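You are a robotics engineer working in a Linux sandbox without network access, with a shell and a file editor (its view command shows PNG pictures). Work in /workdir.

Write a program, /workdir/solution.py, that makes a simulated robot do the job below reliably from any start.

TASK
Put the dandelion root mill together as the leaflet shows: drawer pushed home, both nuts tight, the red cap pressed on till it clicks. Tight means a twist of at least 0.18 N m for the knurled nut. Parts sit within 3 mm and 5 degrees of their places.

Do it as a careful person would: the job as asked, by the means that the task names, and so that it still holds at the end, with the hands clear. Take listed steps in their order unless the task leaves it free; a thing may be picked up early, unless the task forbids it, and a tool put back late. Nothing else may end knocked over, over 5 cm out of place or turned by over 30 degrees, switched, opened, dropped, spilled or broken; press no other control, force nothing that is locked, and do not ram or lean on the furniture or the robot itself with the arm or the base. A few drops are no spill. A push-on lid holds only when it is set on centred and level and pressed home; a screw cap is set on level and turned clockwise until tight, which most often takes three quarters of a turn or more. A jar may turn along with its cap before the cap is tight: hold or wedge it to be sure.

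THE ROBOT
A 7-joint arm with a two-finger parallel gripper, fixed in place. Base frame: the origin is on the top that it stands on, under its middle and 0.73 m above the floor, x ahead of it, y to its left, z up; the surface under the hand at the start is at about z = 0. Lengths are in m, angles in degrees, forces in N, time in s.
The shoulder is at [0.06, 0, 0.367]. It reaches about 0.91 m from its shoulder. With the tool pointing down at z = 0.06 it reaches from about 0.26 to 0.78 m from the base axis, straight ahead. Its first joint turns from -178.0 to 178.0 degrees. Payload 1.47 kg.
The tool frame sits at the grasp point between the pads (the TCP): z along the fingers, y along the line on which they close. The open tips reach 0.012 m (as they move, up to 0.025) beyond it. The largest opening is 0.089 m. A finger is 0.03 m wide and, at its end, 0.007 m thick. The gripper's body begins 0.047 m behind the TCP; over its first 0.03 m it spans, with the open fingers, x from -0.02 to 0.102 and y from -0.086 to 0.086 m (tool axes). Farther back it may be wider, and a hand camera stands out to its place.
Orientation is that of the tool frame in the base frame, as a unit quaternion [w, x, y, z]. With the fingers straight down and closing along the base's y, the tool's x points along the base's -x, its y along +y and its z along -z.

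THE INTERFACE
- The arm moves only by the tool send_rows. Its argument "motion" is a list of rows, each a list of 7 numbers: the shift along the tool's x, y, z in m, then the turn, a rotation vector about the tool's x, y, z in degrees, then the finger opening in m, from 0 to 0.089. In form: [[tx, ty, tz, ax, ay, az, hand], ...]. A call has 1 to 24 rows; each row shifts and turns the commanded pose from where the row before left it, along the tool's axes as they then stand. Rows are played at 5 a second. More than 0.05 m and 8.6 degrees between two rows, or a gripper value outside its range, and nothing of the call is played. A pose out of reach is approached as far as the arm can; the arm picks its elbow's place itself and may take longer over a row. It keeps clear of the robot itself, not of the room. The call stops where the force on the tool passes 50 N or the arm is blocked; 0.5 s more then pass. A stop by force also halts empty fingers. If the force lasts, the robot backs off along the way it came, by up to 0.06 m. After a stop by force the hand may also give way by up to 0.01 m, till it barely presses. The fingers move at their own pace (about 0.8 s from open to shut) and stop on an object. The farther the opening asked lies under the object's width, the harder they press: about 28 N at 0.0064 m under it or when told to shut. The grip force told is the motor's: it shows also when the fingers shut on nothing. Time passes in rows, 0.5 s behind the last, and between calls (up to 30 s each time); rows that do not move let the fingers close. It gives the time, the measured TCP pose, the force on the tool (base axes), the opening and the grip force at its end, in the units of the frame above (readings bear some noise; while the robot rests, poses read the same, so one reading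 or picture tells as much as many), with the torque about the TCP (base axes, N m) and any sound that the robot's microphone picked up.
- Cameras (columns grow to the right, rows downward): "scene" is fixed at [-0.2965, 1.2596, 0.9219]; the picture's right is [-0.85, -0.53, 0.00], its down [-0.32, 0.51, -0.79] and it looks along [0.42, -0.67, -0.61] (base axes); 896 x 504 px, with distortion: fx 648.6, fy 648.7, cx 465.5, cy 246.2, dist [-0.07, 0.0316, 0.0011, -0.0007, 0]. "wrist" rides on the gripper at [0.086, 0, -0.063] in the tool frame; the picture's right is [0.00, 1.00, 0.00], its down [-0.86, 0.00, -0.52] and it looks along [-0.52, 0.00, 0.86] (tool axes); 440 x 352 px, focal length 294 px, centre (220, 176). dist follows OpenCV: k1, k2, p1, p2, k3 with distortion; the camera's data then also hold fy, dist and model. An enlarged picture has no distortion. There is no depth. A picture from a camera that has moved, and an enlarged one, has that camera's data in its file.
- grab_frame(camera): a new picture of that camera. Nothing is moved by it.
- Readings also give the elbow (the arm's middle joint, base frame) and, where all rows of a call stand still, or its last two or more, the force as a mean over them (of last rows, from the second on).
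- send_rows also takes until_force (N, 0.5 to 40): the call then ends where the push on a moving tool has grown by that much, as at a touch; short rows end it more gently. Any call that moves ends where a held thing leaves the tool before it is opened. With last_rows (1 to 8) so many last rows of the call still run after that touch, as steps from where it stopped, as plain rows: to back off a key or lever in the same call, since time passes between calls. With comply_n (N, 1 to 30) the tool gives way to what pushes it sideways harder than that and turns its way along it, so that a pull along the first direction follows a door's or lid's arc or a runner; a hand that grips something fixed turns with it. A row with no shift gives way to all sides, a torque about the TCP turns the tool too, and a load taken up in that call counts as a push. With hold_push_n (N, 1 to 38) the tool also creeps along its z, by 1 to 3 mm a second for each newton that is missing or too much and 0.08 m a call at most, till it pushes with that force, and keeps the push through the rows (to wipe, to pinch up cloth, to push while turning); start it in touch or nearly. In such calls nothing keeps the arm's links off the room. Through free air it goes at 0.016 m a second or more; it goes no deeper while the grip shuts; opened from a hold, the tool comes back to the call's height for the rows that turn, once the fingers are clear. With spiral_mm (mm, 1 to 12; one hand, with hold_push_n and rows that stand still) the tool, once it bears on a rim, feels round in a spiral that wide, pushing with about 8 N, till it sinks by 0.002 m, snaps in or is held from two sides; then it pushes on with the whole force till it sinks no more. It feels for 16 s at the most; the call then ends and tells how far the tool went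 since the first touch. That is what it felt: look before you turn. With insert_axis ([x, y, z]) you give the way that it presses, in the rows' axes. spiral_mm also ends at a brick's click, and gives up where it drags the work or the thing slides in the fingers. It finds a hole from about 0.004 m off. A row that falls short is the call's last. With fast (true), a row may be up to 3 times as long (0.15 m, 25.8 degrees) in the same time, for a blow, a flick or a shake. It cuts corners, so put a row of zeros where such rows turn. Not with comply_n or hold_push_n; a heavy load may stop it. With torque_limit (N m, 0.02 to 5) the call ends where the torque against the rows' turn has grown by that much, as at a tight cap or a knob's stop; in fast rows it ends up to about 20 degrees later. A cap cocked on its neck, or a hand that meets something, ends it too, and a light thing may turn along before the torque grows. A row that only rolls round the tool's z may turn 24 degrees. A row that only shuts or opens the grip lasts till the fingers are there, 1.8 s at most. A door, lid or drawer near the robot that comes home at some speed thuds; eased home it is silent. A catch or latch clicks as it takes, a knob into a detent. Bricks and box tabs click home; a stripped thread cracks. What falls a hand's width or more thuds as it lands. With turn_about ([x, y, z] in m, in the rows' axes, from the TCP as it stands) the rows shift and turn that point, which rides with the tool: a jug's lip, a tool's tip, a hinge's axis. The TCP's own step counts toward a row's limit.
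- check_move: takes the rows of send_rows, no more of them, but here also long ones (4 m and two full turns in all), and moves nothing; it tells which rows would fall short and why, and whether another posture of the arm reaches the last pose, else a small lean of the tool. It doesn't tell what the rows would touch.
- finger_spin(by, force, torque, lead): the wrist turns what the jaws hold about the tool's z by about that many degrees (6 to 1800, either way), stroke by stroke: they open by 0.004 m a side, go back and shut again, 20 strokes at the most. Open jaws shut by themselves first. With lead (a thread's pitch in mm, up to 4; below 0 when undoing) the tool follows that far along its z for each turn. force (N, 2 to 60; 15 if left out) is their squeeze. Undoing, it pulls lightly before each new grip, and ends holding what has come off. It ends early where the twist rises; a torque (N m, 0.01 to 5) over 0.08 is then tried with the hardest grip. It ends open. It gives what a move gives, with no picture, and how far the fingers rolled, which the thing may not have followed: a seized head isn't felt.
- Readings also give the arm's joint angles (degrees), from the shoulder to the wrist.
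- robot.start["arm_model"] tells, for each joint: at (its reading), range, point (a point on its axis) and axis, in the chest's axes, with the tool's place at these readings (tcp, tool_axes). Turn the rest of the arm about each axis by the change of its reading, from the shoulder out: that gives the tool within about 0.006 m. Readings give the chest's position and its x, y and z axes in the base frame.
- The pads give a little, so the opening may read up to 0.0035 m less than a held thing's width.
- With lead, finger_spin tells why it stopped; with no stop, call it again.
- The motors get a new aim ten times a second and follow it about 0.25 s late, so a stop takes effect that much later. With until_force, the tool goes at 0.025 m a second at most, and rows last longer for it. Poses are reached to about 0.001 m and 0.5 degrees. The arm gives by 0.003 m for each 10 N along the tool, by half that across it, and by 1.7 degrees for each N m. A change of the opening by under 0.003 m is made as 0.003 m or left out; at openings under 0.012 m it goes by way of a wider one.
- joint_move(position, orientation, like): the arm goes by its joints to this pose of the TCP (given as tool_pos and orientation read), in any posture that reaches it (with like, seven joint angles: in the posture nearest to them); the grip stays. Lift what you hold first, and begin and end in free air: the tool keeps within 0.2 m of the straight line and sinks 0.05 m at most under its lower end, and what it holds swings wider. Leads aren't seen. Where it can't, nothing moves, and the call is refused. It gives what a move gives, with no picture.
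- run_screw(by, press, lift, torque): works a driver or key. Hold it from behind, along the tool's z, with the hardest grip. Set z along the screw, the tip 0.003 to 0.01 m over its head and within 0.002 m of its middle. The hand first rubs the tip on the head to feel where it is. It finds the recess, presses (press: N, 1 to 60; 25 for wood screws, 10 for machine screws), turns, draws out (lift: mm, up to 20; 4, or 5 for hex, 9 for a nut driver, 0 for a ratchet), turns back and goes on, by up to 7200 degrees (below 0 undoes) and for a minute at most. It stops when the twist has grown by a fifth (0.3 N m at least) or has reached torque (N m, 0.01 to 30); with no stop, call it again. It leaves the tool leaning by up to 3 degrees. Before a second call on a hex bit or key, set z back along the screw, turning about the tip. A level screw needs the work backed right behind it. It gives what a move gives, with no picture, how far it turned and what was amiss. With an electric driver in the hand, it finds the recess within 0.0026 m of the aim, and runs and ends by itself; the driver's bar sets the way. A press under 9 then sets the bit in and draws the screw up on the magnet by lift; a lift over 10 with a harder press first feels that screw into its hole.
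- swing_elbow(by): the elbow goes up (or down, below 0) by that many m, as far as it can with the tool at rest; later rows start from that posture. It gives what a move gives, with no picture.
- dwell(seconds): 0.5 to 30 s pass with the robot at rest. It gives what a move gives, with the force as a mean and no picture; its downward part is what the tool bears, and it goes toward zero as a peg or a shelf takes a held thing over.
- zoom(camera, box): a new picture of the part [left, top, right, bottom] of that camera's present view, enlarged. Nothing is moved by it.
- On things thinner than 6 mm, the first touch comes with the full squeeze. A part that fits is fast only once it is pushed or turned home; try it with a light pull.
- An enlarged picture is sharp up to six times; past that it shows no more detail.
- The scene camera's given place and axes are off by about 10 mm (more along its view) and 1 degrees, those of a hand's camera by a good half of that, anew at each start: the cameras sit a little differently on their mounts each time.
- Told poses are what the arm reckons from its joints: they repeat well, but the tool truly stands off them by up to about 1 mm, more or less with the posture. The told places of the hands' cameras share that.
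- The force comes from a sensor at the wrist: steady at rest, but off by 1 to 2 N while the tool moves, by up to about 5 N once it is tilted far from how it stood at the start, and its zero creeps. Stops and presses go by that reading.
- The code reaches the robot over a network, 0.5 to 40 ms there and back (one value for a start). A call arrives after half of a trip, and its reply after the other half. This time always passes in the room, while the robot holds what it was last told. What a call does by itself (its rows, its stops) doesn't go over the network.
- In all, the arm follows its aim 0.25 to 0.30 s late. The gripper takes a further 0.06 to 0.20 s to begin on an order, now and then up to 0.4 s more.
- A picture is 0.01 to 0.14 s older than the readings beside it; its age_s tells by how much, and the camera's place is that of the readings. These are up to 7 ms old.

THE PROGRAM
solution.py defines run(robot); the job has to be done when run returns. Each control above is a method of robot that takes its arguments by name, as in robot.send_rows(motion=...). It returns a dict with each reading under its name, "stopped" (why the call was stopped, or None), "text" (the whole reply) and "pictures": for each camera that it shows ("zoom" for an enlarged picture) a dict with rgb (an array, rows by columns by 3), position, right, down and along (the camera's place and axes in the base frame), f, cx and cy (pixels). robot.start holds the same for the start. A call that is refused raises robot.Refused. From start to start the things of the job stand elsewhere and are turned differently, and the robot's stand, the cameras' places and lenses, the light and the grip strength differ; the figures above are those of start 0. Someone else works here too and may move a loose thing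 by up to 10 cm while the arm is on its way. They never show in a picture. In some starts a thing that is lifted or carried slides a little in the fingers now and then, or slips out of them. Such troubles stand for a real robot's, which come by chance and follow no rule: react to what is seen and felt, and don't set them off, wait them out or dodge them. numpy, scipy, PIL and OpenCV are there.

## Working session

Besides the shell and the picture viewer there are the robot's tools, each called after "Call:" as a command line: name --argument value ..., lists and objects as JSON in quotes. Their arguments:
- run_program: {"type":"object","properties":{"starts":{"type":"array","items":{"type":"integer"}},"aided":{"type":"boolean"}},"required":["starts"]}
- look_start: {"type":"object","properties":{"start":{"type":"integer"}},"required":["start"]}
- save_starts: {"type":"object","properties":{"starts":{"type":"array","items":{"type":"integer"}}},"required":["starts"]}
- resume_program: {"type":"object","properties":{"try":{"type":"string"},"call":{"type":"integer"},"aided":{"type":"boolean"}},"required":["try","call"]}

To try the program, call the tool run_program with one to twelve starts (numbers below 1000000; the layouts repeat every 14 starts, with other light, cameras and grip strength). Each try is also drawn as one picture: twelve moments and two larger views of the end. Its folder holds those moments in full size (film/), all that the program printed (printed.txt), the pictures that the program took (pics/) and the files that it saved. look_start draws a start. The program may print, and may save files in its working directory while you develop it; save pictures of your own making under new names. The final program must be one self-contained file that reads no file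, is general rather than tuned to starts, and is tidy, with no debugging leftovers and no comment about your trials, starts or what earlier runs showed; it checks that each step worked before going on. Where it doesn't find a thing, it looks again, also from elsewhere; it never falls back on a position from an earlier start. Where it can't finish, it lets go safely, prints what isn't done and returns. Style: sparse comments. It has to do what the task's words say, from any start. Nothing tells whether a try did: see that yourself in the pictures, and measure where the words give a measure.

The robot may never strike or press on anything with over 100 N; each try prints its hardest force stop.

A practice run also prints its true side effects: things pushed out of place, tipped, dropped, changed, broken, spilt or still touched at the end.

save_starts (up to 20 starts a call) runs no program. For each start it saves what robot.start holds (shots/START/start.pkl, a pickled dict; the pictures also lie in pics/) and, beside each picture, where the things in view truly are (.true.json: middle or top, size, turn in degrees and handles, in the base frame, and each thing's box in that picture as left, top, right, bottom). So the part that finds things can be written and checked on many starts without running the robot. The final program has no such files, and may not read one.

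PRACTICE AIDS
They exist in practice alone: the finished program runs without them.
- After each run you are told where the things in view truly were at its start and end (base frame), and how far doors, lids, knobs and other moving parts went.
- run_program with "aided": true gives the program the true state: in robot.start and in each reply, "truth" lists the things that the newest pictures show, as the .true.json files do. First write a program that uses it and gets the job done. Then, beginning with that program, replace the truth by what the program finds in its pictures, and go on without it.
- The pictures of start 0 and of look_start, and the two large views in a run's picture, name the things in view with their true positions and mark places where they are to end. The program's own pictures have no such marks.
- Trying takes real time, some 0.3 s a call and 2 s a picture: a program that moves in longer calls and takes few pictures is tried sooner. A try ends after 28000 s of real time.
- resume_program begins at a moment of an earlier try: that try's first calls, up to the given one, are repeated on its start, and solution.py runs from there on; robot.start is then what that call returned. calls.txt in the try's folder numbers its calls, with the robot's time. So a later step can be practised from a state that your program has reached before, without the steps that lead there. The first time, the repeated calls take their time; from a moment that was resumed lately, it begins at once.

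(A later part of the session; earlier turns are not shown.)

```bash
cd /workdir && md5sum solution.py tmp/final_candidate3.py && diff -ru src_before_along src; cat build.sh resume.sh; cat tmp/perchtest.py; cat tmp/mkperch.py; cat tmp/log.py
```

```text
29a1d343b50f449aff6cb490994c021d  solution.py
29a1d343b50f449aff6cb490994c021d  tmp/final_candidate3.py
diff -ru src_before_along/b_models.py src/b_models.py
--- src_before_along/b_models.py	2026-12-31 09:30:12.160031485 +0000
+++ src/b_models.py	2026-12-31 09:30:12.187854744 +0000
@@ -47,6 +47,18 @@
             grips.append(Grip((*middle[:2], 2.5), np.ptp(points[:, 1]), (side, side + 180), slack=10))
         return grips
 
+    def end_grips(self):
+        """Grips all along a long, flat thing, for when its middle can't be reached."""
+        grips = []
+        for side in (0, 90) if self.height < 40 and self.model.radius > 45 else ():
+            points = apply(at(yaw=-side), self.model.cloud)
+            for x in np.arange(points[:, 0].min() + 8, points[:, 0].max() - 5, 12):
+                across = points[np.abs(points[:, 0] - x) < 15, 1]
+                middle = apply(at(yaw=side), (x, (across.min() + across.max()) / 2, 1.2))
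+                if 7 < np.ptp(across) < 36:
+                    grips.append(Grip(middle, np.ptp(across), (side, side + 180), slack=10))
+        return grips
+
 
 class Fall(Kind):
     """A way that a part may lie after a fall: turned by `yaw`, then tipped by `lean` so that its top goes toward x.
diff -ru src_before_along/f_hands.py src/f_hands.py
--- src_before_along/f_hands.py	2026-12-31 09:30:12.159973595 +0000
+++ src/f_hands.py	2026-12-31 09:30:12.188275645 +0000
@@ -230,7 +230,7 @@
             grips = (thing.kind.spare_grips + thing.kind.grips) * (thing.base is thing)
             cramped = [way for grip in grips for way in grip.cramped()]
             option = (self.best_grasp(thing, grips, LEANS) or self.best_grasp(thing, cramped, LEANS)
-                      or self.best_grasp(thing, thing.kind.askew_grips(), LEANS))
+                      or self.best_grasp(thing, thing.kind.askew_grips() + thing.kind.end_grips(), LEANS))
             if option is not None and self.take(thing, option):
                 return self.put_aside()
             if option is None:
#!/bin/bash
# ./build.sh [extra files appended]
cd /workdir; cat src/*.py "$@" > solution.py; python3 -m py_compile solution.py && wc -l solution.py
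#!/bin/bash
# ./resume.sh run:call [run:call ...] [extra.py] : dev build that resumes from the states logged at those calls
cd /workdir; python3 - "$@" <<'P'
import sys,glob,pickle,base64
S=[]
for a in sys.argv[1:]:
    if ':' in a:
        r,n=a.split(':'); s=pickle.load(open(glob.glob(f'runs/{r}*')[0]+'/log.pkl','rb'))['states'][int(n)]; s['n']=int(n); S.append(s)
open('tmp/resume.py','w').write(f"import base64\n_RESUMES = _pk.loads(base64.b64decode({base64.b64encode(pickle.dumps(S))!r}))\n")
P
./build.sh tmp/log.py tmp/resume.py $(for a in "$@"; do [[ $a == *.py ]] && echo $a; done)
_run5 = run
def run(robot):
    global _RESUMES
    p = np.array(robot.start['tool_pos']) * 1000
    if min(np.linalg.norm(s['aim'][:3, 3] - p) for s in _RESUMES[:-1]) > 4: _RESUMES = _RESUMES[-1:]
    _run5(robot)
_restore0 = _restore
def _restore(A, s):
    todo = list(A.todo); _restore0(A, s)
    if s['index'] is None:
        A.arm.aim, A.arm.opening = A.arm.pose, 51.5; A.hopper.lose(A.arm.pose[:3, 3]); A.todo = A.todo[:2]; return
    t = A.things[s['index']]
    for k, c in s['earlier']:
        if c[2] > 0: A.fixtures.append((Model([Round(A.things[k].model.radius * 0.8, 0, c[2] * 2)], step=4), at(*c[:2])))
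    def test():
        A.fetch(t, at(z=170), 30); _log('HELD', A.check_hold()); A.put_aside()
    A.todo = todo[2:4] if t is A.drawer else [('test', test)]
_wrap(Assembly, 'spot_perched', lambda s, a, r, st: _log('    perched', r, *([round(lean_of(a[0].kind.rest)), _m(s, a[0].pose)] if r else [])), 0)
import pickle, glob, base64, numpy as np
S = []
for d in sorted(glob.glob('runs/049_*')):
    L = pickle.load(open(d + '/log.pkl', 'rb'))['states']; earlier = []
    for s in pickle.load(open(d + '/prop.pkl', 'rb')):
        st = dict(L[s['n']], n=s['n'], index=s['index'], earlier=list(earlier)); S.append(st)
        earlier.append((s['index'], np.array(s['truth']['centre']) * 1000))
s = dict(pickle.load(open('runs/048_start115/log.pkl', 'rb'))['states'][152], n=142, index=None); S.append(s)
open('tmp/resume.py', 'w').write(f"import base64\n_RESUMES = _pk.loads(base64.b64decode({base64.b64encode(pickle.dumps(S))!r}))\n")


# ======== dev logging (not part of the final program)
import pickle as _pk, re as _re, traceback as _tb, time as _time, sys as _sys
np.set_printoptions(precision=1, suppress=True, linewidth=200)
_L = open('log.txt', 'w'); _PICS = []; _S = dict(n=0, A=None, pic=None)
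def _log(*a):
    print(_re.sub(r'(?<=\S) +', ' ', ' '.join(map(str, (_S['n'], *a)))).replace('[ ', '[').replace(' ]', ']').replace('-0. ', '0 ').replace('-0.]', '0]').replace('0. ', '0 ').replace('0.]', '0]'), file=_L, flush=True)
_KNOWN = ('clock', 'tool_pos', 'orientation', 'ft_force', 'ft_torque', 'finger_gap', 'finger_force', 'joint angles', 'elbow', 'chest', 'joints allow', 'mean force', 'out of reach, approached as far as the arm can: row 1')
class _Spy:
    def __init__(s, r): s._r = r; s.start = r.start; s.Refused = r.Refused
    def __getattr__(s, name):
        f = getattr(s._r, name)
        def g(**k):
            _S['n'] += 1
            out = f(**k); A = _S['A']; _S['t'] = out.get('clock', _S.get('t'))
            if name in ('zoom', 'grab_frame'):
                _S['pic'] = _S['n']
                if out.get('truth'): _S['truth'] = out['truth']
                return out
            extra = ' | '.join(l for l in out['text'].split('\n') if l.strip() and not l.startswith(_KNOWN))
            opts = {a: b for a, b in k.items() if a not in ('motion', 'position', 'orientation', 'like', 'seconds')}
            p = np.array(out['tool_pos']) * 1000
            if A is not None and A.mill.pose is not None: p = apply(inverse(A.mill.pose), p)
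            for a, b in (('the force on the tool changed by as much as was asked', 'FORCE'), ("; the commanded pose now lies on the row's line, as far along as the tool got", '')):
                extra = extra.replace(a, b)
            F = np.array(out['ft_force'])
            if A is not None and A.mill.pose is not None: F = F @ A.mill.pose[:3, :3]
            extra = _re.sub(r'stopped in row \d+: FORCE', 'F!', extra); opts.pop('insert_axis', 0)
            if abs(out['joint angles'][2]) > 45 and name != 'dwell': _log('  elbow', name, np.array(out['joint angles']))
            opts = {a: round(b, 1) if isinstance(b, float) and b > 1 else b for a, b in opts.items() if a not in ('lead', 'force', 'torque')}
            extra = extra.replace('stopped: the twist at the wrist rose to the torque asked for', 'TIGHT').replace('stopped in row 1: it sank and bears again, or is held from two sides; the commanded pose is now the measured one', 'SANK').replace('the tool went since the first touch', 'went')
            if name != 'swing_elbow' and (set(opts) - {'until_force', 'like'} or extra or np.linalg.norm(F) > 3.5):
                _log(f"  {name[:6]}{len(k.get('motion', '')) or ''} {','.join(f'{a[:5]}={b}' for a, b in opts.items())} m={p} F={F} Tz={out['ft_torque'][2]} g={out['finger_gap']*1000:.1f} {extra[:420]}")
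            return out
        return g
def _d(a, b):
    d = inverse(a) @ b; return f"{d[:3,3]} {rotvec(d)}"
def _wrap(cls, name, after=None, say=1):
    f = getattr(cls, name)
    def g(self, *a, **k):
        names = [x.kind.name for x in a if isinstance(x, Thing)]
        if say and name in ('shift', 'put_aside', 'find', 'recover', 'stand_up'): _log(name, *names)
        st = dict(hold=self.hold, pose=a[0].pose if names else None)
        r = f(self, *a, **k)
        if after: after(self, a, r, st)
        return r
    setattr(cls, name, g)
_fit = fit
_BEST = {}
def fit(model, pose, views, reach=4.0, spreads=FLAT, others=(), about=None):
    r = _fit(model, pose, views, reach, spreads, others, about)
    f = _sys._getframe(1)
    while f.f_code.co_name in ('<genexpr>', '<listcomp>', 'fitted'): f = f.f_back
    who = f.f_code.co_name
    if who not in ('rate', 'find_mill', 'find_leaflet'):
        A = _S['A']; key = _S['pic']
        if key not in _BEST or r[1] > _BEST[key]['share']:
            _BEST[key] = dict(n=key, who=who, pic=dict(views[0].picture), mount=views[0].mount.copy(), before=_BEST.get(key, dict(before=pose))['before'], after=r[0], share=r[1],
                          model=([k for k, v in globals().items() if v is model or getattr(v, 'model', None) is model] + [f'{k}.falls[{i}]' for k, v in globals().items() if isinstance(v, Kind) for i, f in enumerate(v.falls) if f.model is model])[:1], tool=A.arm.pose, gap=A.arm.gap)
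    return r
def _last(): 
    b = _BEST.get(_S['pic']); return f"pic {b['n']} share {b['share']:.2f}" if b else f"pic {_S['pic']} nofit"
def _m(s, p):
    if p is None: return None
    d = inverse(s.mill.pose) @ p; return f"{d[:3,3]} yaw {yaw_of(d):.1f} lean {lean_of(d):.1f}"
for _n in ('stack', 'shift', 'put_aside', 'find', 'start_nut', 'run_down', 'tighten_nuts', 'fit_crank', 'set_cap', 'press_cap', 'aim_crank', 'slide_drawer_in', 'push_drawer_home', 'recover', 'stand_up'):
    if hasattr(Assembly, _n): _wrap(Assembly, _n, (lambda s, a, r, st: _log('    found', *[(t.kind.name, round(lean_of(t.kind.rest)), _m(s, t.pose)) for t in a[0] if len(a[0]) < 3 or t.pose is None])) if _n == 'find' else None)
_wrap(Assembly, 'inspect', lambda s, a, r, st: _log('    inspect', r, _last(), _d(st['pose'], a[0].pose), f'FALL {lean_of(a[0].kind.rest):.0f}' if a[0].kind is not a[0].kind.part else ''), 0)
_wrap(Assembly, 'close_on', lambda s, a, r, st: _log('    grip', s.hold[:3, 3], 'gap', round(s.arm.gap, 1), 'q', s.arm.joints[[2, 6]]), 0)
_wrap(Assembly, 'check_hold', lambda s, a, r, st: _log('    hold', r, _last(), s.hold[:3, 3], 'turn', rotvec(s.hold @ inverse(st['hold'])), 'gap', round(s.arm.gap, 1), 'q', s.arm.joints[[2, 6]]), 0)
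_wrap(Assembly, 'measure_mill', lambda s, a, r, st: _log('    mill', _last(), _m(s, r)) if _BEST[_S['pic']]['share'] < 0.6 or apart(r, s.mill.pose) > 0.8 else 0, 0)
_wrap(Assembly, 'measure_tip', lambda s, a, r, st: _log('    tip', _last(), _m(s, r)), 0)
_wrap(Assembly, 'measure', lambda s, a, r, st: _log('    seen', _last(), _m(s, r)), 0)
_wrap(Assembly, 'nut_height', lambda s, a, r, st: _log('    nut', _last(), r and round(r, 2)), 0)
_wrap(Assembly, 'lower', lambda s, a, r, st: _log('    lowered', _m(s, s.arm.pose @ s.hold)), 0)
_wrap(Assembly, 'locate_mill', lambda s, a, r, st: _log('    mill', s.mill.pose[:3, 3], round(yaw_of(s.mill.pose), 1), 'mount', s.mount[:3, 3], rotvec(s.mount)))
_wrap(Assembly, 'mosaic', lambda s, a, r, st: _PICS.append(dict(n=_S['n'], pic=dict(r.picture), tool=s.arm.pose, gap=s.arm.gap)), 0)
_STATES = {}
def _state(A):
    ix = {id(t): k for k, t in enumerate(A.things)}; f = lambda t: None if t is None else ix[id(t)]
    return dict(left=len(A.todo), mount=A.mount.copy(), lens=A.lens, leaflet=getattr(A, 'leaflet', None), colour=A.colour, held=f(A.held), hold=A.hold, width=A.width,
                aim=A.arm.aim, opening=A.arm.opening, clicks=A.arm.clicks, tip=A.tip, cbc=A.clicks_before_cap, nut_tools={f(k): v for k, v in A.nut_tools.items()},
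                things=[dict(place=t.place, base=f(t.base), rider=f(t.rider), fitted=t.fitted, misses=t.misses, near=t.near, fall=([t.kind.part] + t.kind.part.falls).index(t.kind)) for t in A.things],
                start={k: v for k, v in _S['start'].items() if k in ('arm_model', 'chest position')})
def _restore(A, s):
    g = lambda k: None if k is None else A.things[k]
    A.todo = A.todo[-s['left']:]; A.mount[:] = s['mount']; A.lens = s['lens']; A.colour = s['colour']
    A.held, A.hold, A.width = g(s['held']), s['hold'], s['width']; A.arm.aim, A.arm.opening, A.arm.clicks = s['aim'], s['opening'], s['clicks']
    A.tip, A.clicks_before_cap = s['tip'], s['cbc']
    A.nut_tools = {g(k): v for k, v in s['nut_tools'].items()}
    for t, d in zip(A.things, s['things']):
        t.place, t.base, t.rider, t.fitted, t.misses, t.near = d['place'], g(d['base']), g(d['rider']), d['fitted'], d['misses'], d['near']
        t.kind = ([t.kind.part] + t.kind.part.falls)[d.get('fall', 0)]
    A.place_leaflet(s['leaflet'])
def _marked(name, f):
    def g():
        _STATES[_S['n']] = _pk.loads(_pk.dumps(_state(_S['A']))); _log(f"== {name} (t={_S.get('t') or 0:.0f} real={_time.time() - _S['t0']:.0f})")
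        try: f()
        except Trouble: raise
        except Exception: _log(_tb.format_exc()); raise
    return g
_init = Assembly.__init__
def _i(self, robot):
    _init(self, robot); _S['A'] = self
    if _RESUME: _restore(self, _RESUME)
    self.todo = [(n, _marked(n, f)) for n, f in self.todo]
Assembly.__init__ = _i
_t0 = Trouble.__init__
def _t(self, *a):
    _log('TROUBLE', a[0]); _t0(self, *a)
Trouble.__init__ = _t
_run = run
_RESUME = _RESUMES = None
def run(robot):
    global _RESUME
    if _RESUMES: _RESUME = min(_RESUMES, key=lambda s: np.linalg.norm(s['aim'][:3, 3] - np.array(robot.start['tool_pos']) * 1000))
    _S['t0'] = _time.time(); spy = _Spy(robot)
    if _RESUME:
        spy.start = dict(robot.start, **_RESUME['start']); _S['n'] = _RESUME['n']
        if 'wrist' not in spy.start.get('pictures', {}): spy.start['pictures'] = spy.grab_frame(camera='wrist')['pictures']
    _S['start'] = spy.start
    try:
        _run(spy)
    except Exception:
        _log(_tb.format_exc()); print(_tb.format_exc()[-600:])
    finally:
        A = _S['A']
        _pk.dump(dict(pics=list(_BEST.values()), mill=A.mill.pose, mount=A.mount, states=_STATES, extra=_PICS), open('log.pkl', 'wb'))
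        _log('end t', _S.get('t'), 'real', round(_time.time() - _S['t0']), 'MB', __import__('resource').getrusage(0).ru_maxrss // 1024)
_fo = Arm.follow
def _fo2(self, poses, *a, **k):
    if k.get('until_force') == 10: _log('NOTFREE', len(poses), _sys._getframe(2).f_code.co_name, _sys._getframe(3).f_code.co_name)
    return _fo(self, poses, *a, **k)
Arm.follow = _fo2
_vi = View.__init__
def _vi2(self, picture, *a, **k):
    _vi(self, picture, *a, **k); self.picture = picture
View.__init__ = _vi2
_pl = Bench.place_leaflet
def _pl2(self, pose):
    _pl(self, pose); self.leaflet = pose
Bench.place_leaflet = _pl2
```

```bash
cd /workdir && ls runs/055_start120 && sed -n 235,300p runs/055_start120/calls.txt | cut -c1-200; cat runs/055_start120/printed.txt | tail -30
```

```text
calls.txt
film
film.png
pics
printed.txt
solution.py
235 409.1 s send_rows
236 412.1 s send_rows
237 413.7 s send_rows
238 414.9 s send_rows
239 418.8 s send_rows
240 419.8 s dwell
241 419.8 s zoom
242 420.0 s grab_frame
243 421.4 s send_rows
244 422.4 s dwell
245 425.4 s send_rows
246 426.4 s dwell
247 427.2 s send_rows
248 428.1 s send_rows
249 430.1 s send_rows
250 431.1 s dwell
251 431.1 s zoom
252 433.6 s send_rows
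253 434.7 s dwell
254 435.6 s send_rows
255 435.6 s zoom
256 437.0 s send_rows
257 438.2 s send_rows
258 442.9 s send_rows
259 444.1 s send_rows
260 445.8 s send_rows
261 448.6 s send_rows
262 449.6 s dwell
263 451.4 s send_rows
264 452.4 s dwell
265 453.7 s send_rows
266 453.7 s zoom
267 453.7 s zoom
268 453.8 s zoom
269 453.8 s zoom
270 457.1 s dwell
271 458.8 s send_rows
272 459.8 s dwell
273 460.6 s send_rows
274 460.6 s zoom
275 460.6 s zoom
276 460.6 s zoom
277 460.6 s zoom
278 463.9 s dwell
279 465.1 s send_rows
280 466.1 s dwell
281 466.9 s send_rows
282 466.9 s zoom
283 466.9 s zoom
284 467.0 s zoom
285 467.0 s zoom
286 470.3 s dwell
287 471.5 s send_rows
288 472.5 s dwell
289 473.3 s send_rows
290 473.3 s zoom
291 473.3 s zoom
292 473.3 s zoom
293 473.4 s zoom
294 476.7 s dwell
295 477.9 s send_rows
296 478.9 s dwell
297 479.6 s send_rows
298 479.7 s zoom
299 479.7 s zoom
300 479.7 s zoom
the drawer in its slot: the arm didn't get where it was sent (stopped in row 9: the held thing left the tool; the commanded pose is now the measured one)
the spindle: the arm didn't get where it was sent (stopped in row 9: the held thing left the tool; the commanded pose is now the measured one)
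the spindle: the spindle can't be reached
the spindle: the spindle can't be reached
the spindle: the spindle can't be reached
the spindle: the spindle can't be reached
the spindle: the spindle can't be reached
the spindle: the spindle can't be reached
the spindle: the spindle can't be reached
the spindle: the spindle can't be reached
the spindle: the spindle can't be reached
Not done: the spindle; the hopper; the bridge; the left nut; the left nut run down; the right nut; both nuts tight; the collar; the crank; the cap; the cap pressed on; the crank in line with the bridge
```

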